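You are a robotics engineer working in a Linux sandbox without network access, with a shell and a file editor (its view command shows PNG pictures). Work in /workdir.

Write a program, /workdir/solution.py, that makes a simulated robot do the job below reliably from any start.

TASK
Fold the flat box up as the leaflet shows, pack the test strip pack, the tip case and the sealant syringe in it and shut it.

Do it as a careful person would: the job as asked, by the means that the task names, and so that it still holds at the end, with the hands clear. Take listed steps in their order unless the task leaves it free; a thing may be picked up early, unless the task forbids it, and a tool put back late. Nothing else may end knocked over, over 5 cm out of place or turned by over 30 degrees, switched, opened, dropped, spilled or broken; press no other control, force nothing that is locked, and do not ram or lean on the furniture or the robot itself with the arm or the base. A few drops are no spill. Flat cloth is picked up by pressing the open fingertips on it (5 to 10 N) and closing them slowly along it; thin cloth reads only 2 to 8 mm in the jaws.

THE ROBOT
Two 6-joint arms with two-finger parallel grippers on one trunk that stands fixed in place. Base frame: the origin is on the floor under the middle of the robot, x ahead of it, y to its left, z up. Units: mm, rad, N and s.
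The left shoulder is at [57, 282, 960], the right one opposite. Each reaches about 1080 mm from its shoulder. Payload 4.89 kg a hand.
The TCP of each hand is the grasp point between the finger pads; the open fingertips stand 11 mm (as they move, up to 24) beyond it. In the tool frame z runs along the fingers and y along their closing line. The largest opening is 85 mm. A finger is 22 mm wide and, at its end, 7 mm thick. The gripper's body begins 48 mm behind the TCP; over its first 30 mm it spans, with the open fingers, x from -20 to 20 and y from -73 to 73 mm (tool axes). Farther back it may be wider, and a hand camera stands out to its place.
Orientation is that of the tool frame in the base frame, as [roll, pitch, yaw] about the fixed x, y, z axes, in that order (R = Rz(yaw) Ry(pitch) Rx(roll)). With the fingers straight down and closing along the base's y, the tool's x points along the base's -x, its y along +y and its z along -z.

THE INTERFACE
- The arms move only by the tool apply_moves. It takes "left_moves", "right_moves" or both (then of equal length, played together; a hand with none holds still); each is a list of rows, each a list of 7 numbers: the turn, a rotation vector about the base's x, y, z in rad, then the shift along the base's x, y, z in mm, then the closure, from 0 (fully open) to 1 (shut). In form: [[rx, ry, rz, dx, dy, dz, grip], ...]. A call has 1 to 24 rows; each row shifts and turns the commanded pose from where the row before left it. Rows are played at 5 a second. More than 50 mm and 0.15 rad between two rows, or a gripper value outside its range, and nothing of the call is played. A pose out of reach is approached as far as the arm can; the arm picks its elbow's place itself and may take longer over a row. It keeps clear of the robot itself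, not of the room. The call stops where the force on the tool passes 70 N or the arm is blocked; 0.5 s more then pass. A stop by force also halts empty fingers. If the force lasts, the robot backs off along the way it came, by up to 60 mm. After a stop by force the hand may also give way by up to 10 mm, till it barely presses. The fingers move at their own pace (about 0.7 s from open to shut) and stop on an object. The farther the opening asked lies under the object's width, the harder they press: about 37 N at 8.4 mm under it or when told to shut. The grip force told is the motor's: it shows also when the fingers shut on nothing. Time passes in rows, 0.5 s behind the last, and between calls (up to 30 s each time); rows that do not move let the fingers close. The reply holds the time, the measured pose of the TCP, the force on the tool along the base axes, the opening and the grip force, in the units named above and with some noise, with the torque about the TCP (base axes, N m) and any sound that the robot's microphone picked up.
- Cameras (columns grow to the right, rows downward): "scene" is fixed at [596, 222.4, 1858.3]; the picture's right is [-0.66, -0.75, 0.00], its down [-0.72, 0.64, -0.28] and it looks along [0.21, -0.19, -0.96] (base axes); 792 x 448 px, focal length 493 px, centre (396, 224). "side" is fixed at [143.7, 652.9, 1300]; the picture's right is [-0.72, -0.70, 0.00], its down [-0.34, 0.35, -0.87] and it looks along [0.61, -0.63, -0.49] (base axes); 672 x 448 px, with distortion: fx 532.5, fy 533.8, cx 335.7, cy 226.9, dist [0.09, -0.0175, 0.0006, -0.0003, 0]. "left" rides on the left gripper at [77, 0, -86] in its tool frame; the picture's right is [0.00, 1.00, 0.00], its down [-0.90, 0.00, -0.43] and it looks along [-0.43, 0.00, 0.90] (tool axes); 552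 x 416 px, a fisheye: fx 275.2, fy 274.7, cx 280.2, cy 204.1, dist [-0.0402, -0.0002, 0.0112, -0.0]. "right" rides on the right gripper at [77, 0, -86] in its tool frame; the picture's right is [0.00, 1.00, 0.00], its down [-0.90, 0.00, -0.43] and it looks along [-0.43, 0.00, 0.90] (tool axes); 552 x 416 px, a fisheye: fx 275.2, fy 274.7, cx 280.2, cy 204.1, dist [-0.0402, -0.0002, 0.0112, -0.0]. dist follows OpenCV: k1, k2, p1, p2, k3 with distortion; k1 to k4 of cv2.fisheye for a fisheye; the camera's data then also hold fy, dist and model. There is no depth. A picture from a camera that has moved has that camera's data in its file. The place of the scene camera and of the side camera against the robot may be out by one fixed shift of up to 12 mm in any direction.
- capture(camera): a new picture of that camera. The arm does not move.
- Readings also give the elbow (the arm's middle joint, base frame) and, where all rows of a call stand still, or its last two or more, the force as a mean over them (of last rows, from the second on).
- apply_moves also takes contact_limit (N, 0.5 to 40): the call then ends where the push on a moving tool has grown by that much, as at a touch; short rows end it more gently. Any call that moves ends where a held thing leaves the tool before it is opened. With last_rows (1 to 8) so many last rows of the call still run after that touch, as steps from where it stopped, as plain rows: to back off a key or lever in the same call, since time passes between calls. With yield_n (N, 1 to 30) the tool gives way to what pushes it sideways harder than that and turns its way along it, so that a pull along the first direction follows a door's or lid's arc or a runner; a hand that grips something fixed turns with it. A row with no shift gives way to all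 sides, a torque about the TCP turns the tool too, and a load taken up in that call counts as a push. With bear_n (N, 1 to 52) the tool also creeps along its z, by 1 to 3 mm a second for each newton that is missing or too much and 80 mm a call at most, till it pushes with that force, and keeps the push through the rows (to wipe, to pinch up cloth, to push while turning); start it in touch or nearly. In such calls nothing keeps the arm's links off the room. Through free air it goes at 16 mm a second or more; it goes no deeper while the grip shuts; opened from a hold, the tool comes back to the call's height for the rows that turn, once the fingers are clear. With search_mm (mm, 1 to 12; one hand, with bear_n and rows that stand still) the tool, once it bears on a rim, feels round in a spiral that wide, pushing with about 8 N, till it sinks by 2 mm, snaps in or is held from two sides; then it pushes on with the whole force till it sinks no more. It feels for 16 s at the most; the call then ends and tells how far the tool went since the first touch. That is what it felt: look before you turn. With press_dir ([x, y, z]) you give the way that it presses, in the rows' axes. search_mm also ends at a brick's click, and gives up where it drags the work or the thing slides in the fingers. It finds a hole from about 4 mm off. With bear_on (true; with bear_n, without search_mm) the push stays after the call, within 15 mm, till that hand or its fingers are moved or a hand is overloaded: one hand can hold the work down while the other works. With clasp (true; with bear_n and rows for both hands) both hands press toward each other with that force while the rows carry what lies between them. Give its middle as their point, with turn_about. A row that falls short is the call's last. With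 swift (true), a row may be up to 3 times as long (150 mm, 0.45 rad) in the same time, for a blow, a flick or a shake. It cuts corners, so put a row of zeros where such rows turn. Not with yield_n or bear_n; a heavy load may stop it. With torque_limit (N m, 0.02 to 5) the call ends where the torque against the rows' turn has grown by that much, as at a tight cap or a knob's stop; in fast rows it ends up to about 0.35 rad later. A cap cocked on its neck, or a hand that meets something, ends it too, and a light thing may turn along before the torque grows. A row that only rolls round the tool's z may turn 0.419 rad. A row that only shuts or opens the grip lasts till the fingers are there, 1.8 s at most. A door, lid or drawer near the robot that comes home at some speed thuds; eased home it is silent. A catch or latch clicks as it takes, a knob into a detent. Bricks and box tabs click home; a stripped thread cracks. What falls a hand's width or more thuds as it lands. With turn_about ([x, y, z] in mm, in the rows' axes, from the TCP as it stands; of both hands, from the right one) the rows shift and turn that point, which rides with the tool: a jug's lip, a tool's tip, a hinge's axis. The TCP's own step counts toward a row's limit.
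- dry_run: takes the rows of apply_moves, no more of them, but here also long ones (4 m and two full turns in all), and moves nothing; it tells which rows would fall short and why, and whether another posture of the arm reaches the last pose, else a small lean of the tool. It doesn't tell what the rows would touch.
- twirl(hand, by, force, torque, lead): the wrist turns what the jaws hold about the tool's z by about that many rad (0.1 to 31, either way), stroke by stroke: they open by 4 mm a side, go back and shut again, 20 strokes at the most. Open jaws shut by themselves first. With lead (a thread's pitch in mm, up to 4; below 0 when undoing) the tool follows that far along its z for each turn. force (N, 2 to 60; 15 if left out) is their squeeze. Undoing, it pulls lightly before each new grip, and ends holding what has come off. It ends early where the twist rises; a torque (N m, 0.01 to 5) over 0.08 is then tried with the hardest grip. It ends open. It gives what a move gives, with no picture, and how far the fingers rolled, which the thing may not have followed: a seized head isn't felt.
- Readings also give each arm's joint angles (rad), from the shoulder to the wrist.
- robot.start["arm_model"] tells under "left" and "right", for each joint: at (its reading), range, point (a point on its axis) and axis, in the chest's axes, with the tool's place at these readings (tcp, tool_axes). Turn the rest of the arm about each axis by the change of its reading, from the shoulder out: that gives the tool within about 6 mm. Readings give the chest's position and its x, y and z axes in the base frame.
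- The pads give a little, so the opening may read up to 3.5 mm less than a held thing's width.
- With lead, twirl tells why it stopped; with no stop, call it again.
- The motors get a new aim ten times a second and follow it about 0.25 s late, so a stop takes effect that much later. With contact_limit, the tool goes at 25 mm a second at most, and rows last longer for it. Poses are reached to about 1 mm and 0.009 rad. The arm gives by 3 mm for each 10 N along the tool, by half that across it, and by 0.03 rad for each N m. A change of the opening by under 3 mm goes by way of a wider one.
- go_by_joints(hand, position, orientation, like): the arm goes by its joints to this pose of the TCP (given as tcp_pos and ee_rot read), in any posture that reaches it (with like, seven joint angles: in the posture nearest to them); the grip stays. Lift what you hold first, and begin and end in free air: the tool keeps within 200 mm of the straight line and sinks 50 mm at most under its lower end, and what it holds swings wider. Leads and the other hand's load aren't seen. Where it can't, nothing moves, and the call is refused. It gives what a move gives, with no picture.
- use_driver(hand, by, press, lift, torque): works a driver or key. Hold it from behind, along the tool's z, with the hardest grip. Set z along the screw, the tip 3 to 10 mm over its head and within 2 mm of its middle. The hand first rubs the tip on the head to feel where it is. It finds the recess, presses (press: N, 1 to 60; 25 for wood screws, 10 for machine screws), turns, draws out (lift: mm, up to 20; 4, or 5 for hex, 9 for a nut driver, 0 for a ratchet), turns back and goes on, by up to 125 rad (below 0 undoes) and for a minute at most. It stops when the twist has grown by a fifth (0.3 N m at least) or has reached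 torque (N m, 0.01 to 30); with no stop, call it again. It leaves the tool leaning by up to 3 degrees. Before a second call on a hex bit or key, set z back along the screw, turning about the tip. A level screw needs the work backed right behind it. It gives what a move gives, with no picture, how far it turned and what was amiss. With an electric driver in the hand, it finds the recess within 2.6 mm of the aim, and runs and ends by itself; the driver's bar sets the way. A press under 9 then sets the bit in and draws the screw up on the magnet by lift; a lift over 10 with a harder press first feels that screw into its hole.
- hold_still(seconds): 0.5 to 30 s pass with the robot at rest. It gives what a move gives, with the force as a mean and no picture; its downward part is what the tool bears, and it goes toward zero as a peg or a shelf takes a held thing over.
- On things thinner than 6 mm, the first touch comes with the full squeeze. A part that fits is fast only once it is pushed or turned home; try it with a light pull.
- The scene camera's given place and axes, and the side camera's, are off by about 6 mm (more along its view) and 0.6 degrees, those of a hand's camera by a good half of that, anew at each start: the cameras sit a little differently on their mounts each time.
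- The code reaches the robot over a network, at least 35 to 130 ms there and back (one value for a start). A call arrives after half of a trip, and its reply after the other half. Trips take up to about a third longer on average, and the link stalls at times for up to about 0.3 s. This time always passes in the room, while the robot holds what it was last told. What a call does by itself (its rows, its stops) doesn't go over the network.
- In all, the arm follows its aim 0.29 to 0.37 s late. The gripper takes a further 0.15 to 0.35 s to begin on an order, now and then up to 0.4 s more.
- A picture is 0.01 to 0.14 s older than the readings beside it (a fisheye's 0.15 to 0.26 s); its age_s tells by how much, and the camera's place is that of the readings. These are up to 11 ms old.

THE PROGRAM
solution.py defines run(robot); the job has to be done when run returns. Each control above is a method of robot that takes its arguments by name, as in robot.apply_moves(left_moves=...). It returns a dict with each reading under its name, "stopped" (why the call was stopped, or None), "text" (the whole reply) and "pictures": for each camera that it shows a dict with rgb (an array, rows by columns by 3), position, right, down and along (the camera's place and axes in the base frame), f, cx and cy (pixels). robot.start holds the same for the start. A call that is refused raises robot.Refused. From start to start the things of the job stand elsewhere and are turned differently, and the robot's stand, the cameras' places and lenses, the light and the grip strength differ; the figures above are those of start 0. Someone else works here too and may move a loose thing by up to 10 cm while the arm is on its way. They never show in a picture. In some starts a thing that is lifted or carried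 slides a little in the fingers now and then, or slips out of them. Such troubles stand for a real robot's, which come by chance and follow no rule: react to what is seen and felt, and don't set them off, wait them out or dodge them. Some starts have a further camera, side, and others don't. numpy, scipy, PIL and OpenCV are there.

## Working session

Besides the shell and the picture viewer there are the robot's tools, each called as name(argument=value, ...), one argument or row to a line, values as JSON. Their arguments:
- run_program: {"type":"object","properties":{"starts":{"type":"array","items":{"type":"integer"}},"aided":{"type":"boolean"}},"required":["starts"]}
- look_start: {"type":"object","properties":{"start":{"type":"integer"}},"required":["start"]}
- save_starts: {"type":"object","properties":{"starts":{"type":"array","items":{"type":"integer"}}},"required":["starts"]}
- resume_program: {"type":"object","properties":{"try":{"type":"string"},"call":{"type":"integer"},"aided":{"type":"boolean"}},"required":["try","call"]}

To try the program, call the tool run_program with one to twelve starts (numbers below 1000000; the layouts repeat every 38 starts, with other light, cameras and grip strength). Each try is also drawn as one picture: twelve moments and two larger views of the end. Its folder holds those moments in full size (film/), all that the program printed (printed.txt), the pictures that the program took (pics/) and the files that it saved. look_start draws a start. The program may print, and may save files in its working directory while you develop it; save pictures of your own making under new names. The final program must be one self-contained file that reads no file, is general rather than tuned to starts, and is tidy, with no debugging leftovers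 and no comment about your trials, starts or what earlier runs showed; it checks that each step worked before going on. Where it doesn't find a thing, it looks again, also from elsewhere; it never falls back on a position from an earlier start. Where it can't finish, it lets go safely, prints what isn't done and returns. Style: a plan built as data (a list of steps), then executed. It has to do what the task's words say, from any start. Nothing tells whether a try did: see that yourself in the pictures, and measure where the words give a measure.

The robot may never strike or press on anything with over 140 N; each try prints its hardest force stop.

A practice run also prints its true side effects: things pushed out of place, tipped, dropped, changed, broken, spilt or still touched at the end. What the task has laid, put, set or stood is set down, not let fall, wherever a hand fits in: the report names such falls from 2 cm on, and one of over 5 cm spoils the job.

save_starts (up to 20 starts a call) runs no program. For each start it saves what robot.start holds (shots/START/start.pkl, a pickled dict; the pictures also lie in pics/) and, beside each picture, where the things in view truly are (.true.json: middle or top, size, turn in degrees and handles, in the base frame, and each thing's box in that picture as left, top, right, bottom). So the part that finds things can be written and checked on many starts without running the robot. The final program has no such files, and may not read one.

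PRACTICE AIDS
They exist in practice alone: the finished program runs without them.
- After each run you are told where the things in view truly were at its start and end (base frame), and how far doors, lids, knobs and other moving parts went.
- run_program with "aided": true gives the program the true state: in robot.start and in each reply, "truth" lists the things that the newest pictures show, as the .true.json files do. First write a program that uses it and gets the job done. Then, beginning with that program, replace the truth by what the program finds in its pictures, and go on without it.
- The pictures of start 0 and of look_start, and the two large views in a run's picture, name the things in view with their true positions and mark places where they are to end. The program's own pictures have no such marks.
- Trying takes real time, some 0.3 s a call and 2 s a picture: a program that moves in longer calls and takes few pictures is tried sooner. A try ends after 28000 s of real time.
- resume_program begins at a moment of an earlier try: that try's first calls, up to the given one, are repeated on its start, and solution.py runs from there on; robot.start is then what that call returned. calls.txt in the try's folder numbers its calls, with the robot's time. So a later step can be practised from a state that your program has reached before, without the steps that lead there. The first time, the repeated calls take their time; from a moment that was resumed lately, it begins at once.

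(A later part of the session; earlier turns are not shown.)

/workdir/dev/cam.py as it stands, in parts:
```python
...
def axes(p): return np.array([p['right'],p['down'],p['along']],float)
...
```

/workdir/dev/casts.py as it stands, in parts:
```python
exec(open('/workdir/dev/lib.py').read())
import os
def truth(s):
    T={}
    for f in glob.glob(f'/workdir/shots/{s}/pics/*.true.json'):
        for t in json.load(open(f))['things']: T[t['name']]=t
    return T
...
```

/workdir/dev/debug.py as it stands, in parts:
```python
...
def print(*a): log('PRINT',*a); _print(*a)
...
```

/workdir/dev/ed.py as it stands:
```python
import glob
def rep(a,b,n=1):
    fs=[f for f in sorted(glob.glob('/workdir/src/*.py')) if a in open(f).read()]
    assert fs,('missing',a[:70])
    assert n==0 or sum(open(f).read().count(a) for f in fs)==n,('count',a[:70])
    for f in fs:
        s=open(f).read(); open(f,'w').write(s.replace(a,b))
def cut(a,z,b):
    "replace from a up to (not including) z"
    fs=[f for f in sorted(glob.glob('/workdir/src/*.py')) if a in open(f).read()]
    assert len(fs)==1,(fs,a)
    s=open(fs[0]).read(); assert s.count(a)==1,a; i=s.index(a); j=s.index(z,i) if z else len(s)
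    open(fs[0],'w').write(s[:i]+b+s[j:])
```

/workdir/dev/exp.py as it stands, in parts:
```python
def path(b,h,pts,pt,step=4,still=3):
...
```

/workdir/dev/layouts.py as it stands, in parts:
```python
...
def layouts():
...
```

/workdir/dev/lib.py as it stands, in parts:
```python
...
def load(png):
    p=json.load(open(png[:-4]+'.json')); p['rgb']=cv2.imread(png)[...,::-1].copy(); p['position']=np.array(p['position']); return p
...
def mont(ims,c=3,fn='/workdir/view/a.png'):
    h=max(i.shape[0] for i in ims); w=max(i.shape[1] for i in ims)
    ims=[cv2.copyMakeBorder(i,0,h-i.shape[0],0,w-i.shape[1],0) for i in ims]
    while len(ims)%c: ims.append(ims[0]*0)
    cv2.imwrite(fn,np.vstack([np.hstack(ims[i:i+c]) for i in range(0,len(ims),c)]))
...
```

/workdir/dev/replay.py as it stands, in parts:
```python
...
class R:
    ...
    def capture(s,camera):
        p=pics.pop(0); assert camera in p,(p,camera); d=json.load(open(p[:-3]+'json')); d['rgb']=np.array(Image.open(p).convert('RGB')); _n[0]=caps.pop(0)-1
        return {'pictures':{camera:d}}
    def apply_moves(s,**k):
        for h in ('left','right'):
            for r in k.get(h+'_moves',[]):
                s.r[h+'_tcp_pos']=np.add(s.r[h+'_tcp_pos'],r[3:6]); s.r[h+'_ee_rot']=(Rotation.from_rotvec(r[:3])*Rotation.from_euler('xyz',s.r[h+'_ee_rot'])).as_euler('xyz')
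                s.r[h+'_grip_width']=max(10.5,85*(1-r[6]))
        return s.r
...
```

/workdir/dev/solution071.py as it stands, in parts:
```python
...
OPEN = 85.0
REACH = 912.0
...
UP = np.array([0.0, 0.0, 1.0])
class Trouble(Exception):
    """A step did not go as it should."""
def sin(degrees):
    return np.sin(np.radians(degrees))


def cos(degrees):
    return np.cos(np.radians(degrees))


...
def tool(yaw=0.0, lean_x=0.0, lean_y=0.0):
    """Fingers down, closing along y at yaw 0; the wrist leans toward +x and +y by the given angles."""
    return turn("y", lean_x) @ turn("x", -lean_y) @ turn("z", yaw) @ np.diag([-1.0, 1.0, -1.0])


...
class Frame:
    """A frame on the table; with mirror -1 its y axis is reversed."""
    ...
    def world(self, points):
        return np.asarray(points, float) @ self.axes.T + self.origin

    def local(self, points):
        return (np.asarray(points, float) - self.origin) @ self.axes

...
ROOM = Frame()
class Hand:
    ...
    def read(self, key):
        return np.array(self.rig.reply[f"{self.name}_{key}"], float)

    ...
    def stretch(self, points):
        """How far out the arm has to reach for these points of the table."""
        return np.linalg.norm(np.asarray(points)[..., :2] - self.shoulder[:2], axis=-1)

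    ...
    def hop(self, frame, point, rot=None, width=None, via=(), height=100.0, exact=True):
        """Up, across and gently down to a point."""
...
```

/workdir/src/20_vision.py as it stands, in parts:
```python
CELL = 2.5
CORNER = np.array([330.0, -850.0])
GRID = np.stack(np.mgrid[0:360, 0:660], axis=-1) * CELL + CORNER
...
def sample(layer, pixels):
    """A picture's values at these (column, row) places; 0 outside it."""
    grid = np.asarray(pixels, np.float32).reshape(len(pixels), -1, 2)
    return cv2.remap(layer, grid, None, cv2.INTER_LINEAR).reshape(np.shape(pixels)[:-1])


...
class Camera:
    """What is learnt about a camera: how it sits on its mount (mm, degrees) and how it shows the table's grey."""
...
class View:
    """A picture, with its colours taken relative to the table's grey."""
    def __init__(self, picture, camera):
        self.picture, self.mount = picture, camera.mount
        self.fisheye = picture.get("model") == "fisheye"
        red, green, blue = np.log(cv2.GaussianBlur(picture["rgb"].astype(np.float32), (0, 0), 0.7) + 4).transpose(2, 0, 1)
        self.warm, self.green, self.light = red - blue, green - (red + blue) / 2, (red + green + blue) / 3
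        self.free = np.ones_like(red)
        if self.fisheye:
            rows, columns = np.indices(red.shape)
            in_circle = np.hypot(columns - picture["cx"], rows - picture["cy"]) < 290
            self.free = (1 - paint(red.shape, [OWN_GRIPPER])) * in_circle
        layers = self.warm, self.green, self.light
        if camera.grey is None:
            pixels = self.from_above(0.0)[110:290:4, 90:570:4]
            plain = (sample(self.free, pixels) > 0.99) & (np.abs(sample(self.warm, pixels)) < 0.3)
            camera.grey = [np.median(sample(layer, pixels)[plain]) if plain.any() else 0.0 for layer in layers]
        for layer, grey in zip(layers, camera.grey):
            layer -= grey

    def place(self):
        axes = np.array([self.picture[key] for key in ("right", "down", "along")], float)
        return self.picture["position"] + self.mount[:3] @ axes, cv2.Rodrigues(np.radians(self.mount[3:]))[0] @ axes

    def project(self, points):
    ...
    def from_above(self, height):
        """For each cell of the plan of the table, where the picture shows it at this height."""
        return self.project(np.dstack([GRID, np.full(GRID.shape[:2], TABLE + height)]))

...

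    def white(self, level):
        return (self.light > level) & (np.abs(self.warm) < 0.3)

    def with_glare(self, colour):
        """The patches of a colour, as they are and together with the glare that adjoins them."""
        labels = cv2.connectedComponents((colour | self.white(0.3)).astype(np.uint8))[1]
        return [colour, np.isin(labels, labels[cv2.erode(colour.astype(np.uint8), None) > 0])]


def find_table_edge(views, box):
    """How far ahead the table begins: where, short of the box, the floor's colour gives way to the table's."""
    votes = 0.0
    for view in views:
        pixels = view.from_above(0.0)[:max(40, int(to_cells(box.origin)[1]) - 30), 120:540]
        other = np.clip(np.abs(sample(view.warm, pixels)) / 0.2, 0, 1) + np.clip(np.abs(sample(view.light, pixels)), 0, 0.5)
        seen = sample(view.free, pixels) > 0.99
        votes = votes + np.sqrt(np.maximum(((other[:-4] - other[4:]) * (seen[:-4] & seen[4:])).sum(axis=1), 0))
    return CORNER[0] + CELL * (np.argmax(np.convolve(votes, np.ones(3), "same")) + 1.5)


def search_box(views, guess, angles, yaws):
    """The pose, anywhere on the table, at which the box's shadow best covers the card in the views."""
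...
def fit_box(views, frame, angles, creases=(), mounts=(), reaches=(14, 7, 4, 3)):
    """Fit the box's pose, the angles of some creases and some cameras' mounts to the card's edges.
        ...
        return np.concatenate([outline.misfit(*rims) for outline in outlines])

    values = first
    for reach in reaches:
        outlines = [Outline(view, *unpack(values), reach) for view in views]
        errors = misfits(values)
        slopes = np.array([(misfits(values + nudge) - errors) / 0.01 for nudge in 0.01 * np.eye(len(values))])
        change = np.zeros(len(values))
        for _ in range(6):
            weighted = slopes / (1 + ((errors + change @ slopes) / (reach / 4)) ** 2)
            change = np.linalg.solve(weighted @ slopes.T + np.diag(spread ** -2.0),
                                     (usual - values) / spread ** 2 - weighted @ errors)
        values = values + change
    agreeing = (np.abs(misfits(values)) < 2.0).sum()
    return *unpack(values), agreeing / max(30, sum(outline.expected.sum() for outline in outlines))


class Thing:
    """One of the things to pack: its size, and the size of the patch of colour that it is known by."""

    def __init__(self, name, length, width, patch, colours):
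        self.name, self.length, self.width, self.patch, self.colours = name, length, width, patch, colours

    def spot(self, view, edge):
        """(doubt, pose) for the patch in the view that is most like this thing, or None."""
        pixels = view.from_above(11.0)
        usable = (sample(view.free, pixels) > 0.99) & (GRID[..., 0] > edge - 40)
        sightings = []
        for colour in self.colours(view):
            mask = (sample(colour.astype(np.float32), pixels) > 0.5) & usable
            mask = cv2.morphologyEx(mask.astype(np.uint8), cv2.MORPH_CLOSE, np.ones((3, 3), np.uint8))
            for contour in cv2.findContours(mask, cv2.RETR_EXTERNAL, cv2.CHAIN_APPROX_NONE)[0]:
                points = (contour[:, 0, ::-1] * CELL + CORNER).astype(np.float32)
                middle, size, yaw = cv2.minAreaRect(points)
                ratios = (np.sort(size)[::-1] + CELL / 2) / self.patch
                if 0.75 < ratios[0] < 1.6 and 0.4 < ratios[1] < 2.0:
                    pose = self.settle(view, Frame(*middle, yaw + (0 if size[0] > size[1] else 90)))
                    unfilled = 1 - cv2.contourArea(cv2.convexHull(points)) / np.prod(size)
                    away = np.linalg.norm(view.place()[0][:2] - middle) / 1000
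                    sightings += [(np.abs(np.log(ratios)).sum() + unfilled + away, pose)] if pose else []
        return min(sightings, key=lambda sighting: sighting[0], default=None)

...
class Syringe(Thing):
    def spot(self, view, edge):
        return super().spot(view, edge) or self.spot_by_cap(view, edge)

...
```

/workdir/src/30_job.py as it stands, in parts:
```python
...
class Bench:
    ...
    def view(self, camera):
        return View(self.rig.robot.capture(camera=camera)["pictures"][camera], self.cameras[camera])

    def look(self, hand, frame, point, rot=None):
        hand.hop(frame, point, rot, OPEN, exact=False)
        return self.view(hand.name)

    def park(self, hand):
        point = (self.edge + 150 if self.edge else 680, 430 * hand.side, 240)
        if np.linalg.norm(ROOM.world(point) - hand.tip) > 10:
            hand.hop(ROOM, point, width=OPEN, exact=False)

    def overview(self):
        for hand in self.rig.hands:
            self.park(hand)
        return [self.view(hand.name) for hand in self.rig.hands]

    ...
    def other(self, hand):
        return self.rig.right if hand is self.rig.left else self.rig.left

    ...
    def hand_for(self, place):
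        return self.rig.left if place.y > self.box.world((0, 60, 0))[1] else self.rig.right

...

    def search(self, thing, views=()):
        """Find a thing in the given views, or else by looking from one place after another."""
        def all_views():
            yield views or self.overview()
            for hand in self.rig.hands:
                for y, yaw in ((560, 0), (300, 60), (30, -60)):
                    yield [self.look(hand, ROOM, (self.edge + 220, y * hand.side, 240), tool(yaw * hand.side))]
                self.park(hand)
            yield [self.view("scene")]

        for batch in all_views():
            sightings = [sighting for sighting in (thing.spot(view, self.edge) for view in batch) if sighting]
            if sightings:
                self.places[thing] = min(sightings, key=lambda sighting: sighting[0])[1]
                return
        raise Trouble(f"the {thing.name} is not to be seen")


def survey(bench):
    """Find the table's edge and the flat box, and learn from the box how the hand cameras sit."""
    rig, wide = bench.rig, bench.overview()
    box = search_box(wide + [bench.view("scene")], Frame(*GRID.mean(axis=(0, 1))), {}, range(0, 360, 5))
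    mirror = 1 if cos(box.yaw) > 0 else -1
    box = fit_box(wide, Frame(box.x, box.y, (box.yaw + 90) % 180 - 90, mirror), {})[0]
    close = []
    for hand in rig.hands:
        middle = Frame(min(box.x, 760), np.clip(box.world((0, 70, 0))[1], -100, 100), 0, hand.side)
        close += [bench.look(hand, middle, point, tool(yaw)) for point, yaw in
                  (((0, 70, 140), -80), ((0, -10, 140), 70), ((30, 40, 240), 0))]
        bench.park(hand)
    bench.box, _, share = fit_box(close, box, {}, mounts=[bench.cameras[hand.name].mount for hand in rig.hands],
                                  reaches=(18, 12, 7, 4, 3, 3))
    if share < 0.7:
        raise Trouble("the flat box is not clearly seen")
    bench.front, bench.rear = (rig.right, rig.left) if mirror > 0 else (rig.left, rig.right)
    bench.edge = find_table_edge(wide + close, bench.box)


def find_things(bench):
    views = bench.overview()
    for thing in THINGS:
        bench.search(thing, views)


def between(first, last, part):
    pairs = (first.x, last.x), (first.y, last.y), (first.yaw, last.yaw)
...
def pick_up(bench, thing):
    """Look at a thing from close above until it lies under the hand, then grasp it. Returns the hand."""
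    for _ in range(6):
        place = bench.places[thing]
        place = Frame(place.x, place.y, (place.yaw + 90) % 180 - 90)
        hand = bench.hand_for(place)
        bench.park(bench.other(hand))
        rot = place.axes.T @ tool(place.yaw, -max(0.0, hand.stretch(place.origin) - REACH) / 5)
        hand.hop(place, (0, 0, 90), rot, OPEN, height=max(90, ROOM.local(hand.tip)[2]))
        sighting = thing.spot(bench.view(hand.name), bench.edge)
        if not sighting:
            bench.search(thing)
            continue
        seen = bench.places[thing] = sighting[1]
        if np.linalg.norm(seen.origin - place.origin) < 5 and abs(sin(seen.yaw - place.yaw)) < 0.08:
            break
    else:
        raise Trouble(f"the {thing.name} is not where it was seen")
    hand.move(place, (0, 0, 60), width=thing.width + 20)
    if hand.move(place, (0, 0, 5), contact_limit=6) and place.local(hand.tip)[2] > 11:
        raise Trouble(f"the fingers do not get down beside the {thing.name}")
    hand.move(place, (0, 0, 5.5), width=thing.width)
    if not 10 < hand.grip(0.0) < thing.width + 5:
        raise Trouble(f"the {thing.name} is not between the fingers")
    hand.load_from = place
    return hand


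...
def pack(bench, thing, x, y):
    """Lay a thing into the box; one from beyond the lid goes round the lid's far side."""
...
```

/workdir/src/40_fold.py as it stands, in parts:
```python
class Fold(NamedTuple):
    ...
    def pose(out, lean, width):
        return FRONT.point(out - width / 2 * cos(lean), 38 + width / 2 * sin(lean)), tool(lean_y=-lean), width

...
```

View /workdir/view/a.png

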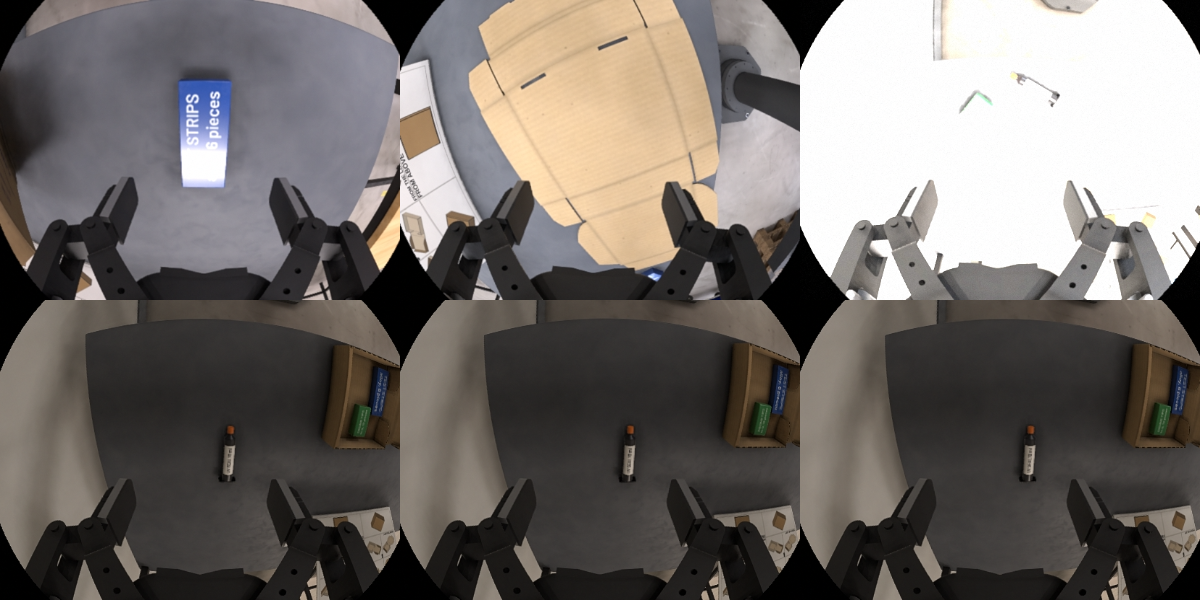

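```bash
cd /workdir && cat shots/3068/pics/000_right.json | tr -d ' \n' | cut -c1-700; echo; cat > solution.py <<'P'
import numpy as np
def run(robot):
    def m(p): return int(np.median(p['rgb'][70:270,140:410]))
    o=[m(robot.start['pictures']['right'])]
    for i in range(3): o.append(m(robot.capture(camera='right')['pictures']['right']))
    robot.hold_still(seconds=2); o.append(m(robot.capture(camera='right')['pictures']['right']))
    for i in range(4):
        robot.apply_moves(right_moves=[[0,0,0,20,0,0,0]]*3); o.append(m(robot.capture(camera='right')['pictures']['right']))
    print(o)
P
```

```text
{"position":[558.6,-369.8,1164.4],"right":[-0.0,1.0,-0.0027],"down":[0.9021,0.0012,0.4315],"along":[0.4315,-0.0024,-0.9021],"f":275.2,"cx":280.2,"cy":204.1,"fy":274.7,"dist":[-0.0402,-0.0002,0.0112,-0.0],"model":"fisheye","age_s":0.194}
```

run_program(
  starts=[3068],
  aided=true,
)

```text
start 3068: the program ran to its end; ended at 8 s after 13 calls; force stops 0; side effects: none; picture: runs/076_start3068/film.png
truly, at the start (base frame, mm): flat box middle [741.0, -36.0, 741.0], turned 18.0 degrees; test strip pack middle [648.0, 363.0, 749.0], turned 34.0 degrees; flat box inside top [740.0, -35.0, 743.0], turned 18.0 degrees; tip case middle [668.0, -430.0, 750.0], turned 140.0 degrees; sealant syringe middle [616.0, -304.0, 750.0], turned -29.0 degrees; flat box left lid wing middle [563.0, 151.0, 741.0], turned to 0.0 degrees (shut 90.0, open 0.0); flat box left back ear middle [589.0, 38.0, 741.0], turned to 0.0 degrees (shut 90.0, open 0.0); flat box lid middle [671.0, 182.0, 741.0], turned to 0.0 degrees (shut 90.0, open 0.0); flat box back wall middle [705.0, 75.0, 741.0], turned to -0.0 degrees (shut 90.0, open 0.0); flat box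 lid flap middle [638.0, 284.0, 741.0], turned to 0.0 degrees (shut 90.0, open 0.0); flat box left side middle [624.0, -74.0, 741.0], turned to 0.0 degrees (shut 90.0, open 0.0); flat box right lid wing middle [776.0, 220.0, 741.0], turned to 0.0 degrees (shut 90.0, open 0.0); flat box right back ear middle [821.0, 112.0, 741.0], turned to 0.0 degrees (shut 90.0, open 0.0); flat box left front ear middle [661.0, -185.0, 741.0], turned to -0.0 degrees (shut 90.0, open 0.0); flat box inner wall middle [794.0, -202.0, 741.0], turned to -0.0 degrees (shut 90.0, open 0.0); flat box wall top middle [786.0, -175.0, 741.0], turned to -0.0 degrees (shut 90.0, open 0.0)
truly, at the end (base frame, mm): flat box middle [741.0, -36.0, 741.0], turned 18.0 degrees; test strip pack middle [648.0, 363.0, 749.0], turned 34.0 degrees; flat box inside top [740.0, -35.0, 743.0], turned 18.0 degrees; tip case middle [668.0, -430.0, 750.0], turned 140.0 degrees; sealant syringe middle [616.0, -304.0, 750.0], turned -29.0 degrees; flat box left lid wing middle [563.0, 151.0, 741.0], turned to 0.0 degrees (shut 90.0, open 0.0); flat box left back ear middle [589.0, 38.0, 741.0], turned to 0.0 degrees (shut 90.0, open 0.0); flat box lid middle [671.0, 182.0, 741.0], turned to 0.0 degrees (shut 90.0, open 0.0); flat box back wall middle [705.0, 75.0, 741.0], turned to -0.0 degrees (shut 90.0, open 0.0); flat box lid flap middle [638.0, 284.0, 741.0], turned to 0.0 degrees (shut 90.0, open 0.0); flat box left side middle [624.0, -74.0, 741.0], turned to 0.0 degrees (shut 90.0, open 0.0); flat box right lid wing middle [776.0, 220.0, 741.0], turned to 0.0 degrees (shut 90.0, open 0.0); flat box right back ear middle [821.0, 112.0, 741.0], turned to 0.0 degrees (shut 90.0, open 0.0); flat box inner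 wall middle [794.0, -202.0, 741.0], turned to -0.0 degrees (shut 90.0, open 0.0); flat box wall top middle [786.0, -175.0, 741.0], turned to -0.0 degrees (shut 90.0, open 0.0); flat box left front ear middle [661.0, -185.0, 741.0], turned to -0.0 degrees (shut 90.0, open 0.0)
truly, parts that move: flat box left lid wing turns from 90 (shut) to 0 (open) degrees: 0 at the start, 0 to 0 on the way, 0 at the end; flat box left back ear turns from 90 (shut) to 0 (open) degrees: 0 at the start, 0 to 0 on the way, 0 at the end; flat box lid turns from 90 (shut) to 0 (open) degrees: 0 at the start, 0 to 0 on the way, 0 at the end; flat box back wall turns from 90 (shut) to 0 (open) degrees: -0 at the start, -0 to -0 on the way, -0 at the end; flat box lid flap turns from 90 (shut) to 0 (open) degrees: 0 at the start, 0 to 0 on the way, 0 at the end; flat box left side turns from 90 (shut) to 0 (open) degrees: 0 at the start, 0 to 0 on the way, 0 at the end; flat box right lid wing turns from 90 (shut) to 0 (open) degrees: 0 at the start, 0 to 0 on the way, 0 at the end; flat box right back ear turns from 90 (shut) to 0 (open) degrees: 0 at the start, 0 to 0 on the way, 0 at the end
[255, 255, 255, 255, 255, 255, 255, 255, 255]
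```

```bash
cd /workdir && cp -r src dev/src071 && python3 - <<'P'
import sys; sys.path.insert(0,'dev')
from ed import *
rep('''            plain = (sample(self.free, pixels) > 0.99) & (np.abs(sample(self.warm, pixels)) < 0.3)
            camera.grey = [np.median(sample(layer, pixels)[plain]) if plain.any() else 0.0 for layer in layers]
''','''            colours = np.array([sample(layer, pixels)[sample(self.free, pixels) > 0.99] for layer in layers])
            camera.grey = np.median(colours[:, np.abs(colours[0] - np.percentile(colours[0], 20)) < 0.2], axis=1).tolist()
''')
cut('class Thing:',None,'''class Sighting(NamedTuple):
    doubt: float
    pose: Frame


def clearest(sightings):
    return min(filter(None, sightings), key=lambda sighting: sighting.doubt, default=None)


class Thing:
    """One of the things to pack."""

    def __init__(self, name, length, width):
        self.name, self.length, self.width = name, length, width

    def spine(self, pose):
        return pose.world([(x * (self.length - self.width) / 2, 0, 0) for x in np.linspace(-1, 1, 9)])

    def footprint(self, pose):
        return pose.world([(x * self.length / 2, y * 22.0, 0) for x in np.linspace(-1, 1, 9) for y in (-1, 1)])


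class Block(Thing):
    """A thing that shows as a rectangle of one colour."""

    def __init__(self, name, length, width, colours):
        super().__init__(name, length, width)
        self.colours = colours

    def sightings(self, view, edge):
        for plan in view.plans(self.colours(view), edge):
            plan = cv2.morphologyEx(plan, cv2.MORPH_CLOSE, np.ones((3, 3), np.uint8))
            for contour in cv2.findContours(plan, cv2.RETR_EXTERNAL, cv2.CHAIN_APPROX_NONE)[0]:
                points = (contour[:, 0, ::-1] * CELL + CORNER).astype(np.float32)
                middle, size, yaw = cv2.minAreaRect(points)
                ratios = (np.sort(size)[::-1] + CELL / 2) / (self.length, self.width)
                if 0.75 < ratios[0] < 1.6 and 0.4 < ratios[1] < 2.0:
                    unfilled = 1 - cv2.contourArea(cv2.convexHull(points)) / np.prod(size)
                    yield Sighting(np.abs(np.log(ratios)).sum() + unfilled + view.metres_from(middle),
                                   Frame(*middle, yaw + (0 if size[0] > size[1] else 90)))


class Syringe(Thing):
    """It shows as a dark bar that ends in an orange cap, with a white label unless that is turned down."""
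    ALONG, ACROSS = np.arange(13.0, 98.0, 4.0), np.array([-17.0, -7.0, -3.5, 0.0, 3.5, 7.0, 17.0])

    def sightings(self, view, edge):
        for plan in view.plans([view.warm / 2 - view.green > level for level in (0.3, 0.42)], edge):
            _, _, stats, middles = cv2.connectedComponentsWithStats(plan)
            for cap in middles[(stats[:, 4] > 5) & (stats[:, 2:4].max(axis=1) < 11), ::-1] * CELL + CORNER:
                yield self.behind_cap(view, cap)

    def behind_cap(self, view, cap):
        """Try all the ways in which the barrel may lead off from a cap."""
        frames = [Frame(*cap, yaw) for yaw in range(360)]
        grid = np.array([[(x, y, 11.0) for y in self.ACROSS] for x in self.ALONG])
        pixels = view.project(np.array([frame.world(grid) for frame in frames]))
        light = sample(view.light, pixels)
        bar, beside, label = light[..., 1:-1], light[..., (0, -1)], (self.ALONG > 27) & (self.ALONG < 83)
        colourless = np.percentile(np.abs(sample(view.warm, pixels)[..., 1:-1]), 70, axis=(1, 2)) < 0.3
        white = np.percentile(bar[:, label].max(axis=2), 20, axis=1) - np.percentile(bar[:, ~label], 50, axis=(1, 2))
        bright = (bar.mean(axis=2) - beside.mean(axis=2))[:, label].mean(axis=1) * (white > 0.6)
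        dark = np.percentile(beside.min(axis=2) - bar.mean(axis=2), 20, axis=1)
        for doubt, contrast in ((0.6, bright * colourless), (1.6, dark * colourless)):
            if contrast.max() > 0.15:
                frame = frames[contrast.argmax()]
                return Sighting(doubt - contrast.max() / 2 + view.metres_from(cap), Frame(*frame.world((51, 0, 0))[:2], frame.yaw))
        return None


STRIPS = Block("test strip pack", 110, 45, lambda view: [view.warm < -0.35, *view.with_glare(view.warm < -0.2)])
CASE = Block("tip case", 70, 44, lambda view: [view.green > 0.27, *view.with_glare(view.green > 0.14)])
SYRINGE = Syringe("sealant syringe", 112, 20)
THINGS = (STRIPS, CASE, SYRINGE)


''')
cut('    def white(self, level):','def find_table_edge','''    def with_glare(self, colour):
        """The patches of a colour, as they are and together with the glare that adjoins them."""
        glare = (self.light > 0.3) & (np.abs(self.warm) < 0.3)
        labels = cv2.connectedComponents((colour | glare).astype(np.uint8))[1]
        return [colour, np.isin(labels, labels[cv2.erode(colour.astype(np.uint8), None) > 0])]

    def plans(self, masks, edge):
        """Masks of the picture, drawn on the plan of the table at half the things' height."""
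        pixels = self.from_above(11.0)
        usable = (sample(self.free, pixels) > 0.99) & (GRID[..., 0] > edge - 40)
        return [((sample(mask.astype(np.float32), pixels) > 0.5) & usable).astype(np.uint8) for mask in masks]

    def metres_from(self, point):
        return np.linalg.norm(self.place()[0][:2] - point) / 1000


''')
P
cat > dev/evalv.py <<'P'
import sys
__name__='x'; exec(open('/workdir/dev/casts.py').read())
LAY=pickle.load(open('/workdir/dev/layouts.pkl','rb'))
rows=[]
for s in sorted(map(int,os.listdir('/workdir/shots'))):
    T=truth(s); edge=LAY[s%38]['edge']
    for n in ('left','right','scene'):
        if (s,n)==(3068,'right'): continue
        v=View(load(f'/workdir/shots/{s}/pics/000_{n}.png'),Camera())
        for th in THINGS:
            t=T.get(th.name)
            if not t: continue
            tp=Frame(*t['centre'][:2],t['yaw']+(90 if th is SYRINGE else 0))
            vis=sample(v.free,v.project(tp.world([(x*th.length/2,0,11) for x in (-1,-.5,0,.5,1)]))).min()>.99 and (n=='scene' or v.metres_from(tp.origin[:2])<.38)
            S=[x for x in th.sightings(v,edge) if x]; lim=45 if n=='scene' else 35
            good=clearest([x for x in S if np.linalg.norm(x.pose.origin-tp.origin)<lim+40*v.metres_from(tp.origin[:2])]); bad=clearest([x for x in S if np.linalg.norm(x.pose.origin-tp.origin)>=lim+40*v.metres_from(tp.origin[:2])])
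            rows.append((s,n,th.name,vis,good and (good.doubt,np.linalg.norm(good.pose.origin-tp.origin),abs((good.pose.yaw-tp.yaw+90)%180-90)),bad and (bad.doubt,bad.pose.x-edge,bad.pose.y)))
np.set_printoptions(precision=2)
for th in THINGS:
  for cams in (('left','right'),('scene',)):
    R=[r for r in rows if r[2]==th.name and r[1] in cams]; V=[r for r in R if r[3]]; G=np.array([r[4] for r in V if r[4]])
    print(th.name,cams[0],'visible',len(V),'found',len(G),'doubt/err/yaw p50,p95,max',*np.percentile(G,(50,95,100),axis=0).T)
    print('   missed',[(r[0],r[1][0]) for r in V if not r[4]][:14]); B=sorted((r[5],r[0],r[1][0]) for r in R if r[5])
    print('   false',len(B),[(round(float(b[0][0]),2),round(b[0][1]),round(b[0][2]),b[1],b[2]) for b in B[:6]])
P
time python3 dev/evalv.py
```

```text
test strip pack left visible 67 found 67 doubt/err/yaw p50,p95,max [0.66 0.83 0.87] [ 4.1   8.64 11.84] [0.4  1.12 8.46]
   missed []
   false 0 []
test strip pack scene visible 118 found 68 doubt/err/yaw p50,p95,max [0.84 1.26 1.86] [11.37 31.55 37.85] [ 0.44  1.67 82.9 ]
   missed [(0, 's'), (1, 's'), (2, 's'), (3, 's'), (5, 's'), (10, 's'), (12, 's'), (15, 's'), (16, 's'), (21, 's'), (22, 's'), (24, 's'), (28, 's'), (31, 's')]
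   false 90 [(0.47, -16, 110, 3016, 's'), (0.48, 2, -385, 18, 's'), (0.49, -16, -524, 3008, 's'), (0.49, -19, 231, 3054, 's'), (0.5, -16, 181, 12, 's'), (0.57, -16, 115, 3061, 's')]
tip case left visible 79 found 79 doubt/err/yaw p50,p95,max [0.63 0.85 0.93] [3.07 7.32 9.11] [0.71 2.   6.  ]
   missed []
   false 3 [(0.96, -20, 172, 3071, 'l'), (1.79, 242, 712, 28, 'l'), (1.82, 270, 585, 3015, 'l')]
tip case scene visible 118 found 116 doubt/err/yaw p50,p95,max [0.87 1.2  1.38] [10.27 25.14 41.71] [ 0.92  2.44 90.  ]
   missed [(3044, 's'), (3056, 's')]
   false 3 [(1.6, 741, -709, 20, 's'), (1.91, 745, -606, 17, 's'), (2.08, 740, -604, 3057, 's')]
sealant syringe left visible 97 found 97 doubt/err/yaw p50,p95,max [0.25 0.45 0.51] [3.13 7.04 8.91] [2. 4. 5.]
   missed []
   false 28 [(0.73, 62, 747, 3006, 'l'), (0.76, 65, 650, 3032, 'l'), (0.88, 77, 681, 3041, 'l'), (0.91, 72, 680, 3, 'l'), (0.92, 73, 695, 3042, 'l'), (0.94, 243, 668, 27, 'l')]
sealant syringe scene visible 118 found 102 doubt/err/yaw p50,p95,max [0.47 0.82 0.99] [10.69 24.47 33.64] [1. 3. 6.]
   missed [(33, 's'), (37, 's'), (3002, 's'), (3011, 's'), (3013, 's'), (3029, 's'), (3033, 's'), (3039, 's'), (3044, 's'), (3051, 's'), (3053, 's'), (3055, 's'), (3061, 's'), (3071, 's')]
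   false 18 [(1.19, 420, 734, 32, 's'), (1.21, 90, 748, 3039, 's'), (1.28, 85, 748, 21, 's'), (1.31, 95, 648, 3060, 's'), (1.36, 250, 745, 3, 's'), (1.37, 103, 712, 3048, 's')]
real	0m36.187s
user	0m32.191s
sys	0m6.623s
```

```bash
cd /workdir && cat > dev/evalr.py <<'P'
# new syringe finder against the old one on pictures of earlier runs
exec(open('/workdir/dev/lib.py').read())
import os,sys
OLD={}; exec(''.join(open(f).read() for f in sorted(glob.glob('/workdir/dev/src071/[012]*.py'))),OLD)
LAY=pickle.load(open('/workdir/dev/layouts.pkl','rb')); rows=[]
for d in sorted(glob.glob('/workdir/runs/0[4-9]*')):
    fs=[f for f in sorted(glob.glob(d+'/pics/*.png'),key=lambda f:int(f.split('/')[-1].split('_')[0])) if ('left' in f or 'right' in f) and '/000_' not in f]
    if len(fs)<8: continue
    C={n:Camera() for n in ('left','right')}; edge=LAY[int(d.split('start')[1])%38]['edge']
    for f in fs:
        v=View(load(f),C[f.split('_')[-1][:-4]]); v.white=lambda level,v=v:(v.light>level)&(np.abs(v.warm)<.3)
        o=OLD['SYRINGE'].spot(v,edge); S=[x for x in SYRINGE.sightings(v,edge) if x]; red=v.warm/2-v.green
        def feat(p):
            c=Frame(*p.world((-51,0,0))[:2],p.yaw)
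            return float(sample(red,v.project(c.world([(0,0,11),(2,0,11),(-2,0,11)]))).max()),float(np.percentile(sample(red,v.project(c.world([(16*cos(a),16*sin(a),11) for a in range(0,360,20)]))),80))
        rows.append((f,o and (o[0],o[1].x,o[1].y,o[1].yaw),[(x.doubt,x.pose.x,x.pose.y,x.pose.yaw,*feat(x.pose),v.metres_from(x.pose.origin[:2]),*v.project(x.pose.origin+UP*11)) for x in S]))
pickle.dump(rows,open('/workdir/dev/evalr.pkl','wb'))
P
time timeout 570 python3 dev/evalr.py; cat > dev/evalr2.py <<'P'
exec(open('/workdir/dev/lib.py').read()); np.set_printoptions(precision=2)
rows=pickle.load(open('/workdir/dev/evalr.pkl','rb'))
agree=[];oldonly=[];newonly=[];off=[]
for f,o,S in rows:
    m=[s for s in S if o and np.hypot(s[1]-o[1],s[2]-o[2])<25]
    if m and abs(o[2])<620: agree.append(min(m))
    elif o and abs(o[2])<620: oldonly.append((f,o))
    r=[s for s in S if s not in m or abs(s[2])>620]
    if [s for s in r if abs(s[2])<620]: newonly.append((f,min(s for s in r if abs(s[2])<620)))
    off+=[s for s in r if abs(s[2])>620]
print(len(rows),'agree',len(agree),'old only',len(oldonly),'new only',len(newonly),'off table',len(off))
for n,A in (('agree',agree),('off',off),('newonly',[s for f,s in newonly])):
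    if len(A): A=np.array(A); print(n,*[(k,np.percentile(c,(0,2,10,50,90,98,100))) for k,c in (('doubt',A[:,0]),('red',A[:,4]),('ring',A[:,5]),('diff',A[:,4]-A[:,5]))],sep='\n  ')
def crop(f,u,v,t):
    im=cv2.copyMakeBorder(cv2.imread(f),200,200,200,200,0); u,v=int(np.clip(u,-100,650))+200,int(np.clip(v,-100,500))+200; c=im[v-60:v+60,u-60:u+60].copy()
    cv2.putText(c,t,(1,10),0,.38,(0,255,255)); return c
rs=np.random.RandomState(0); pick=lambda L,n:[L[i] for i in sorted(rs.permutation(len(L))[:n])]
ims=[crop(f,*View(load(f),Camera()).project(np.array([o[1],o[2],751.])),f'old {o[0]:.1f}') for f,o in pick(oldonly,24)]
ims+=[crop(f,s[7],s[8],f'{s[0]:.2f} r{s[4]:.2f} {s[5]:.2f}') for f,s in pick(sorted(newonly,key=lambda x:x[1]),48)]
mont(ims,12)
P
python3 dev/evalr2.py
```

```text
3458 agree 1591 old only 44 new only 215 off table 383
agree
  ('doubt', array([-0.03,  0.09,  0.16,  0.29,  0.46,  0.55,  1.63]))
  ('red', array([0.38, 0.5 , 0.54, 0.59, 0.64, 0.66, 0.7 ]))
  ('ring', array([-0.  ,  0.  ,  0.01,  0.04,  0.2 ,  0.22,  0.26]))
  ('diff', array([0.26, 0.35, 0.38, 0.54, 0.62, 0.65, 0.68]))
off
  ('doubt', array([0.3 , 0.38, 0.58, 0.76, 1.  , 1.38, 1.71]))
  ('red', array([0.29, 0.3 , 0.3 , 0.31, 0.34, 0.36, 0.42]))
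  ('ring', array([0.23, 0.24, 0.25, 0.27, 0.29, 0.3 , 0.31]))
  ('diff', array([-0.01,  0.01,  0.02,  0.04,  0.07,  0.09,  0.13]))
newonly
  ('doubt', array([0.02, 0.03, 0.05, 0.57, 0.99, 1.65, 2.11]))
  ('red', array([0.29, 0.3 , 0.31, 0.52, 0.64, 0.66, 0.71]))
  ('ring', array([-0.  ,  0.  ,  0.01,  0.13,  0.28,  0.29,  0.3 ]))
  ('diff', array([0.01, 0.02, 0.04, 0.42, 0.63, 0.65, 0.7 ]))
real	4m6.171s
user	4m8.729s
sys	0m13.037s
```

View /workdir/view/a.png

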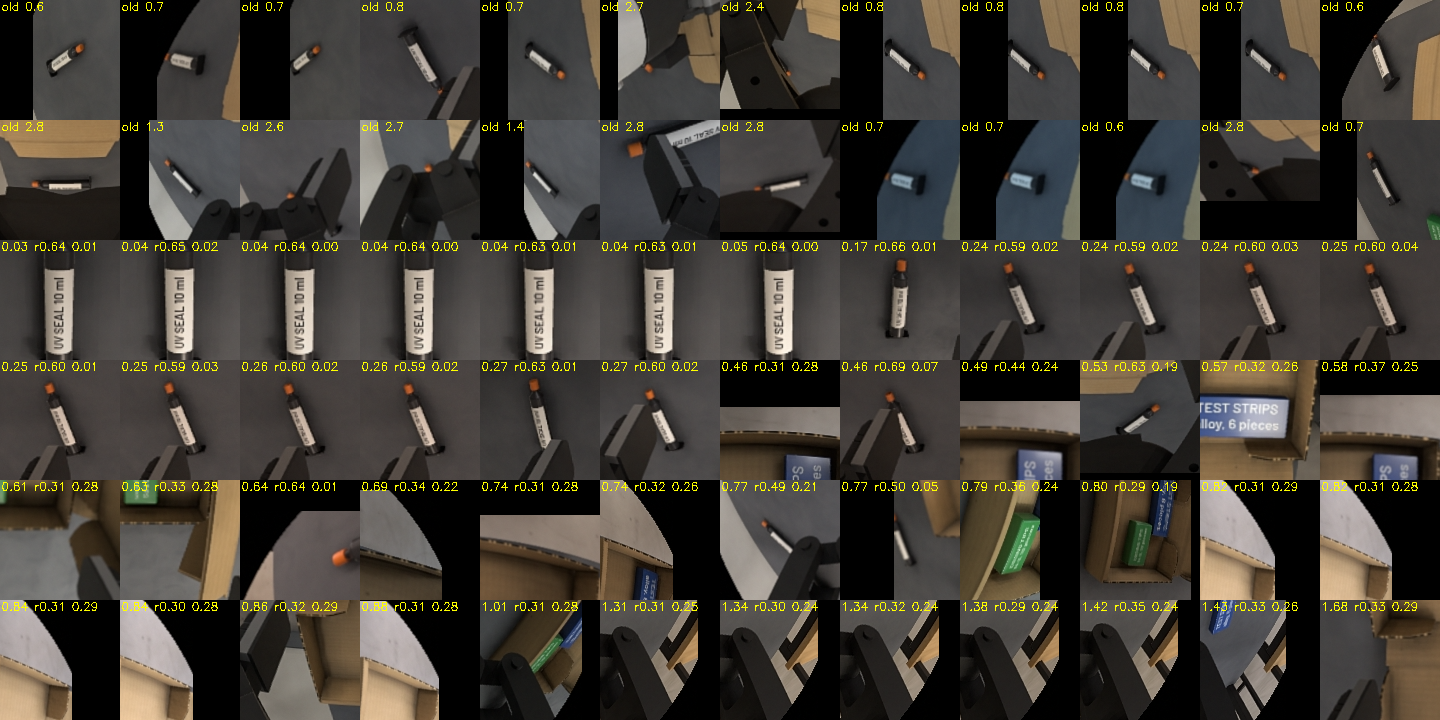

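```bash
cd /workdir && python3 - <<'P'
import sys; sys.path.insert(0,'dev')
from ed import *
rep('''    def spine(self, pose):''','''    def spot(self, view, edge):
        return clearest(self.sightings(view, edge))

    def spine(self, pose):''')
cut('''    def sightings(self, view, edge):
        for plan in view.plans([view.warm / 2''','''    def behind_cap''','''    def sightings(self, view, edge):
        red = view.warm / 2 - view.green
        spots = np.array([[(radius * cos(a), radius * sin(a), 11) for a in range(0, 360, 20)] for radius in (1.5, 16)])
        for plan in view.plans([red > 0.3, red > 0.42], edge):
            _, _, stats, middles = cv2.connectedComponentsWithStats(plan)
            for cap in middles[(stats[:, 4] > 5) & (stats[:, 2:4].max(axis=1) < 13), ::-1] * CELL + CORNER:
                core, ring = np.percentile(sample(red, view.project(Frame(*cap).world(spots))), 80, axis=1)
                if core - ring > 0.25:
                    yield self.behind_cap(view, cap)

''')
rep('''                frame = frames[contrast.argmax()]
                return Sighting(doubt - contrast.max() / 2 + view.metres_from(cap), Frame(*frame.world((51, 0, 0))[:2], frame.yaw))
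''','''                frame = frames[contrast.argmax()]
                return Sighting(doubt - contrast.max() / 2 + view.metres_from(cap),
                                Frame(*frame.world((51, 0, 0))[:2], frame.yaw))
''')
rep("- np.percentile(bar[:, ~label], 50, axis=(1, 2))","- np.median(bar[:, ~label], axis=(1, 2))")
cut('    def search(self, thing, views=()):','def survey(bench):','''    def search(self, thing, views=()):
        """Find a thing in the given views; while it is not clearly seen, look from one place after another."""
        def all_views():
            yield views or self.overview()
            for hand in self.rig.hands:
                self.park(self.other(hand))
                for y, yaw in ((560, 0), (300, 60), (30, -60)):
                    yield [self.look(hand, ROOM, (self.edge + 220, y * hand.side, 240), tool(yaw * hand.side))]
                self.park(hand)

        best = None
        for batch in all_views():
            best = clearest([best, *(thing.spot(view, self.edge) for view in batch)])
            if best and best.doubt < 1.2:
                break
        best = best or thing.spot(self.view("scene"), self.edge)
        if not best:
            raise Trouble(f"the {thing.name} is not to be seen")
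        self.places[thing] = best.pose


''')
cut('''    for _ in range(6):
        place = bench.places[thing]''','''        if np.linalg.norm(seen.origin - place.origin) < 5''','''    above = 90
    for _ in range(6):
        place = bench.places[thing]
        place = Frame(place.x, place.y, (place.yaw + 90) % 180 - 90)
        hand = bench.hand_for(place)
        bench.park(bench.other(hand))
        rot = place.axes.T @ tool(place.yaw, -max(0.0, hand.stretch(place.origin) - REACH) / 5)
        hand.hop(place, (0, 0, above), rot, OPEN, height=ROOM.local(hand.tip)[2])
        sighting = thing.spot(bench.view(hand.name), bench.edge)
        if not sighting:
            above += 30
            bench.search(thing)
            continue
        seen = bench.places[thing] = sighting.pose
''')
rep('''    for thing in THINGS:
        bench.search(thing, views)
''','''    for thing in THINGS:
        bench.search(thing, views)
    for hand in bench.rig.hands:
        bench.park(hand)
''')
P
python3 dev/evalv.py | tail -6; sed -i 's/o=OLD\[.SYRINGE.\].spot(v,edge);/o=OLDR[f] if f in OLDR else (lambda o:o and (o[0],o[1].x,o[1].y,o[1].yaw))(OLD["SYRINGE"].spot(v,edge));/; s/o and (o\[0\],o\[1\].x,o\[1\].y,o\[1\].yaw),\[/o,[/; s/^LAY=/OLDR={r[0]:r[1] for r in pickle.load(open("\/workdir\/dev\/evalr.pkl","rb"))}; LAY=/' dev/evalr.py; timeout 500 python3 dev/evalr.py; sed -i 's/pick(sorted(newonly,key=lambda x:x\[1\]),48)/sorted(newonly,key=lambda x:x[1])[-36:]/; s/pick(oldonly,24)/sorted(oldonly,key=lambda x:x[1])[:12]/' dev/evalr2.py; python3 dev/evalr2.py | head -3
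```

```text
sealant syringe left visible 97 found 97 doubt/err/yaw p50,p95,max [0.25 0.45 0.51] [3.13 7.04 8.91] [2. 4. 5.]
   missed []
   false 0 []
sealant syringe scene visible 118 found 102 doubt/err/yaw p50,p95,max [0.47 0.82 0.99] [10.69 24.47 33.64] [1. 3. 6.]
   missed [(33, 's'), (37, 's'), (3002, 's'), (3011, 's'), (3013, 's'), (3029, 's'), (3033, 's'), (3039, 's'), (3044, 's'), (3051, 's'), (3053, 's'), (3055, 's'), (3061, 's'), (3071, 's')]
   false 0 []
3458 agree 1607 old only 28 new only 121 off table 0
agree
  ('doubt', array([-0.03,  0.09,  0.16,  0.29,  0.46,  0.56,  1.63]))
```

View /workdir/view/a.png

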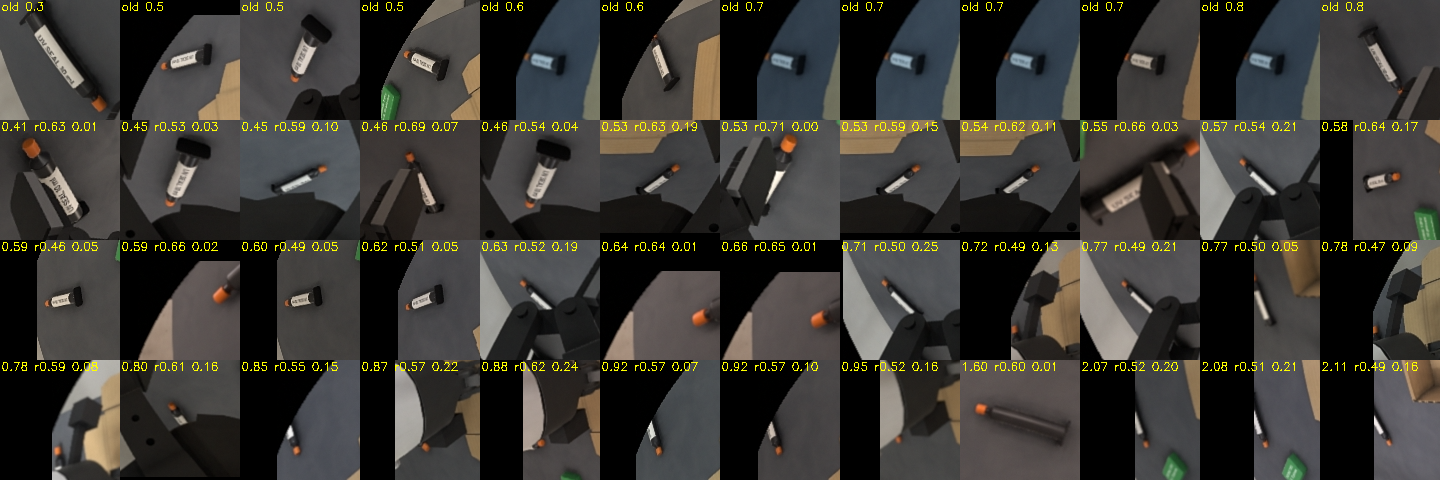

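```bash
cd /workdir && python3 - <<'P'
import sys; sys.path.insert(0,'dev')
from ed import *
rep("- np.median(bar[:, ~label], axis=(1, 2))","- np.percentile(bar[:, ~label], 30, axis=(1, 2))")
P
python3 - <<'P'
exec(open('dev/lib.py').read())
for r,ns in ((1510,('822_right','826_right')),(1592,('788_right','787_left','790_left'))):
    d=f'runs/071_start{r}'; s=dict(eval(l) for l in open(d+'/states.txt'))[2]
    for n in ns:
        c=Camera(); c.mount[:],c.grey=s['cams'][n.split('_')[1]]; t=time.time(); x=SYRINGE.spot(View(load(f'{d}/pics/{n}.png'),c),s['edge'])
        print(r,n,x and np.array([x.doubt,x.pose.x,x.pose.y,x.pose.yaw]),round(time.time()-t,2))
# survey of every whole run from its own pictures
LAY=pickle.load(open('dev/layouts.pkl','rb')); out=[]
for d in sorted(glob.glob('runs/0[4-7]*')):
    fs=[f for f in sorted(glob.glob(d+'/pics/*.png')) if '/000_' not in f][:9]
    if [f.split('_')[-1][0] for f in fs]!=list('lrslllrrr'): continue
    C={n:Camera() for n in ('left','right','scene')}; V=[View(load(f),C[f.split('_')[-1][:-4]]) for f in fs]
    box=search_box(V[:3],Frame(*GRID.mean(axis=(0,1))),{},range(0,360,5)); m=1 if cos(box.yaw)>0 else -1
    box=fit_box(V[:2],Frame(box.x,box.y,(box.yaw+90)%180-90,m),{})[0]
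    box,_,q=fit_box(V[3:],box,{},mounts=[C['left'].mount,C['right'].mount],reaches=(18,12,7,4,3,3)); L=LAY[int(d.split('start')[1])%38]
    out.append((round(q,2),round(np.hypot(box.x-L['flat box'][0],box.y-L['flat box'][1]),1),round(find_table_edge(V[:2]+V[3:],box)-L['edge']),d[5:]))
out=[tuple(map(str,o)) for o in sorted(out)]; print(len(out),out[:4],sorted(out,key=lambda o:-float(o[1]))[:3],sorted(out,key=lambda o:-abs(float(o[2])))[:3],[o for o in out if '1305' in o[3]])
P
```

```text
1510 822_right [   0.   796.2 -378.9    1. ] 0.06
1510 826_right [   0.2  797.  -378.3    2. ] 0.05
1592 788_right [   0.2  859.9 -567.2   11. ] 0.05
1592 787_left None 0.03
1592 790_left None 0.03
64 [('0.94', '1.5', '1', '041_start37'), ('0.95', '1.7', '1', '063_start106'), ('0.96', '0.3', '-1', '043_start75'), ('0.96', '0.5', '-1', '044_start75')] [('0.97', '2.3', '1', '043_start41'), ('0.98', '2.3', '1', '065_start110'), ('0.98', '2.2', '1', '071_start1182')] [('0.97', '1.3', '4', '063_start78'), ('0.97', '1.4', '4', '057_start92'), ('0.97', '1.7', '4', '041_start14')] [('0.98', '0.8', '1', '071_start1305')]
```

```bash
cd /workdir; cat src/*.py > solution.py && python3 dev/mock.py 0 2>&1 | tail -2 | cut -c1-200; cat src/*.py > solution.py; python3 -m py_compile solution.py; cp solution.py dev/solution077.py; awk 'length>124' solution.py
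```

```text
pack the sealant syringe 505 1155 853
shut the lid 551 1267 865
```

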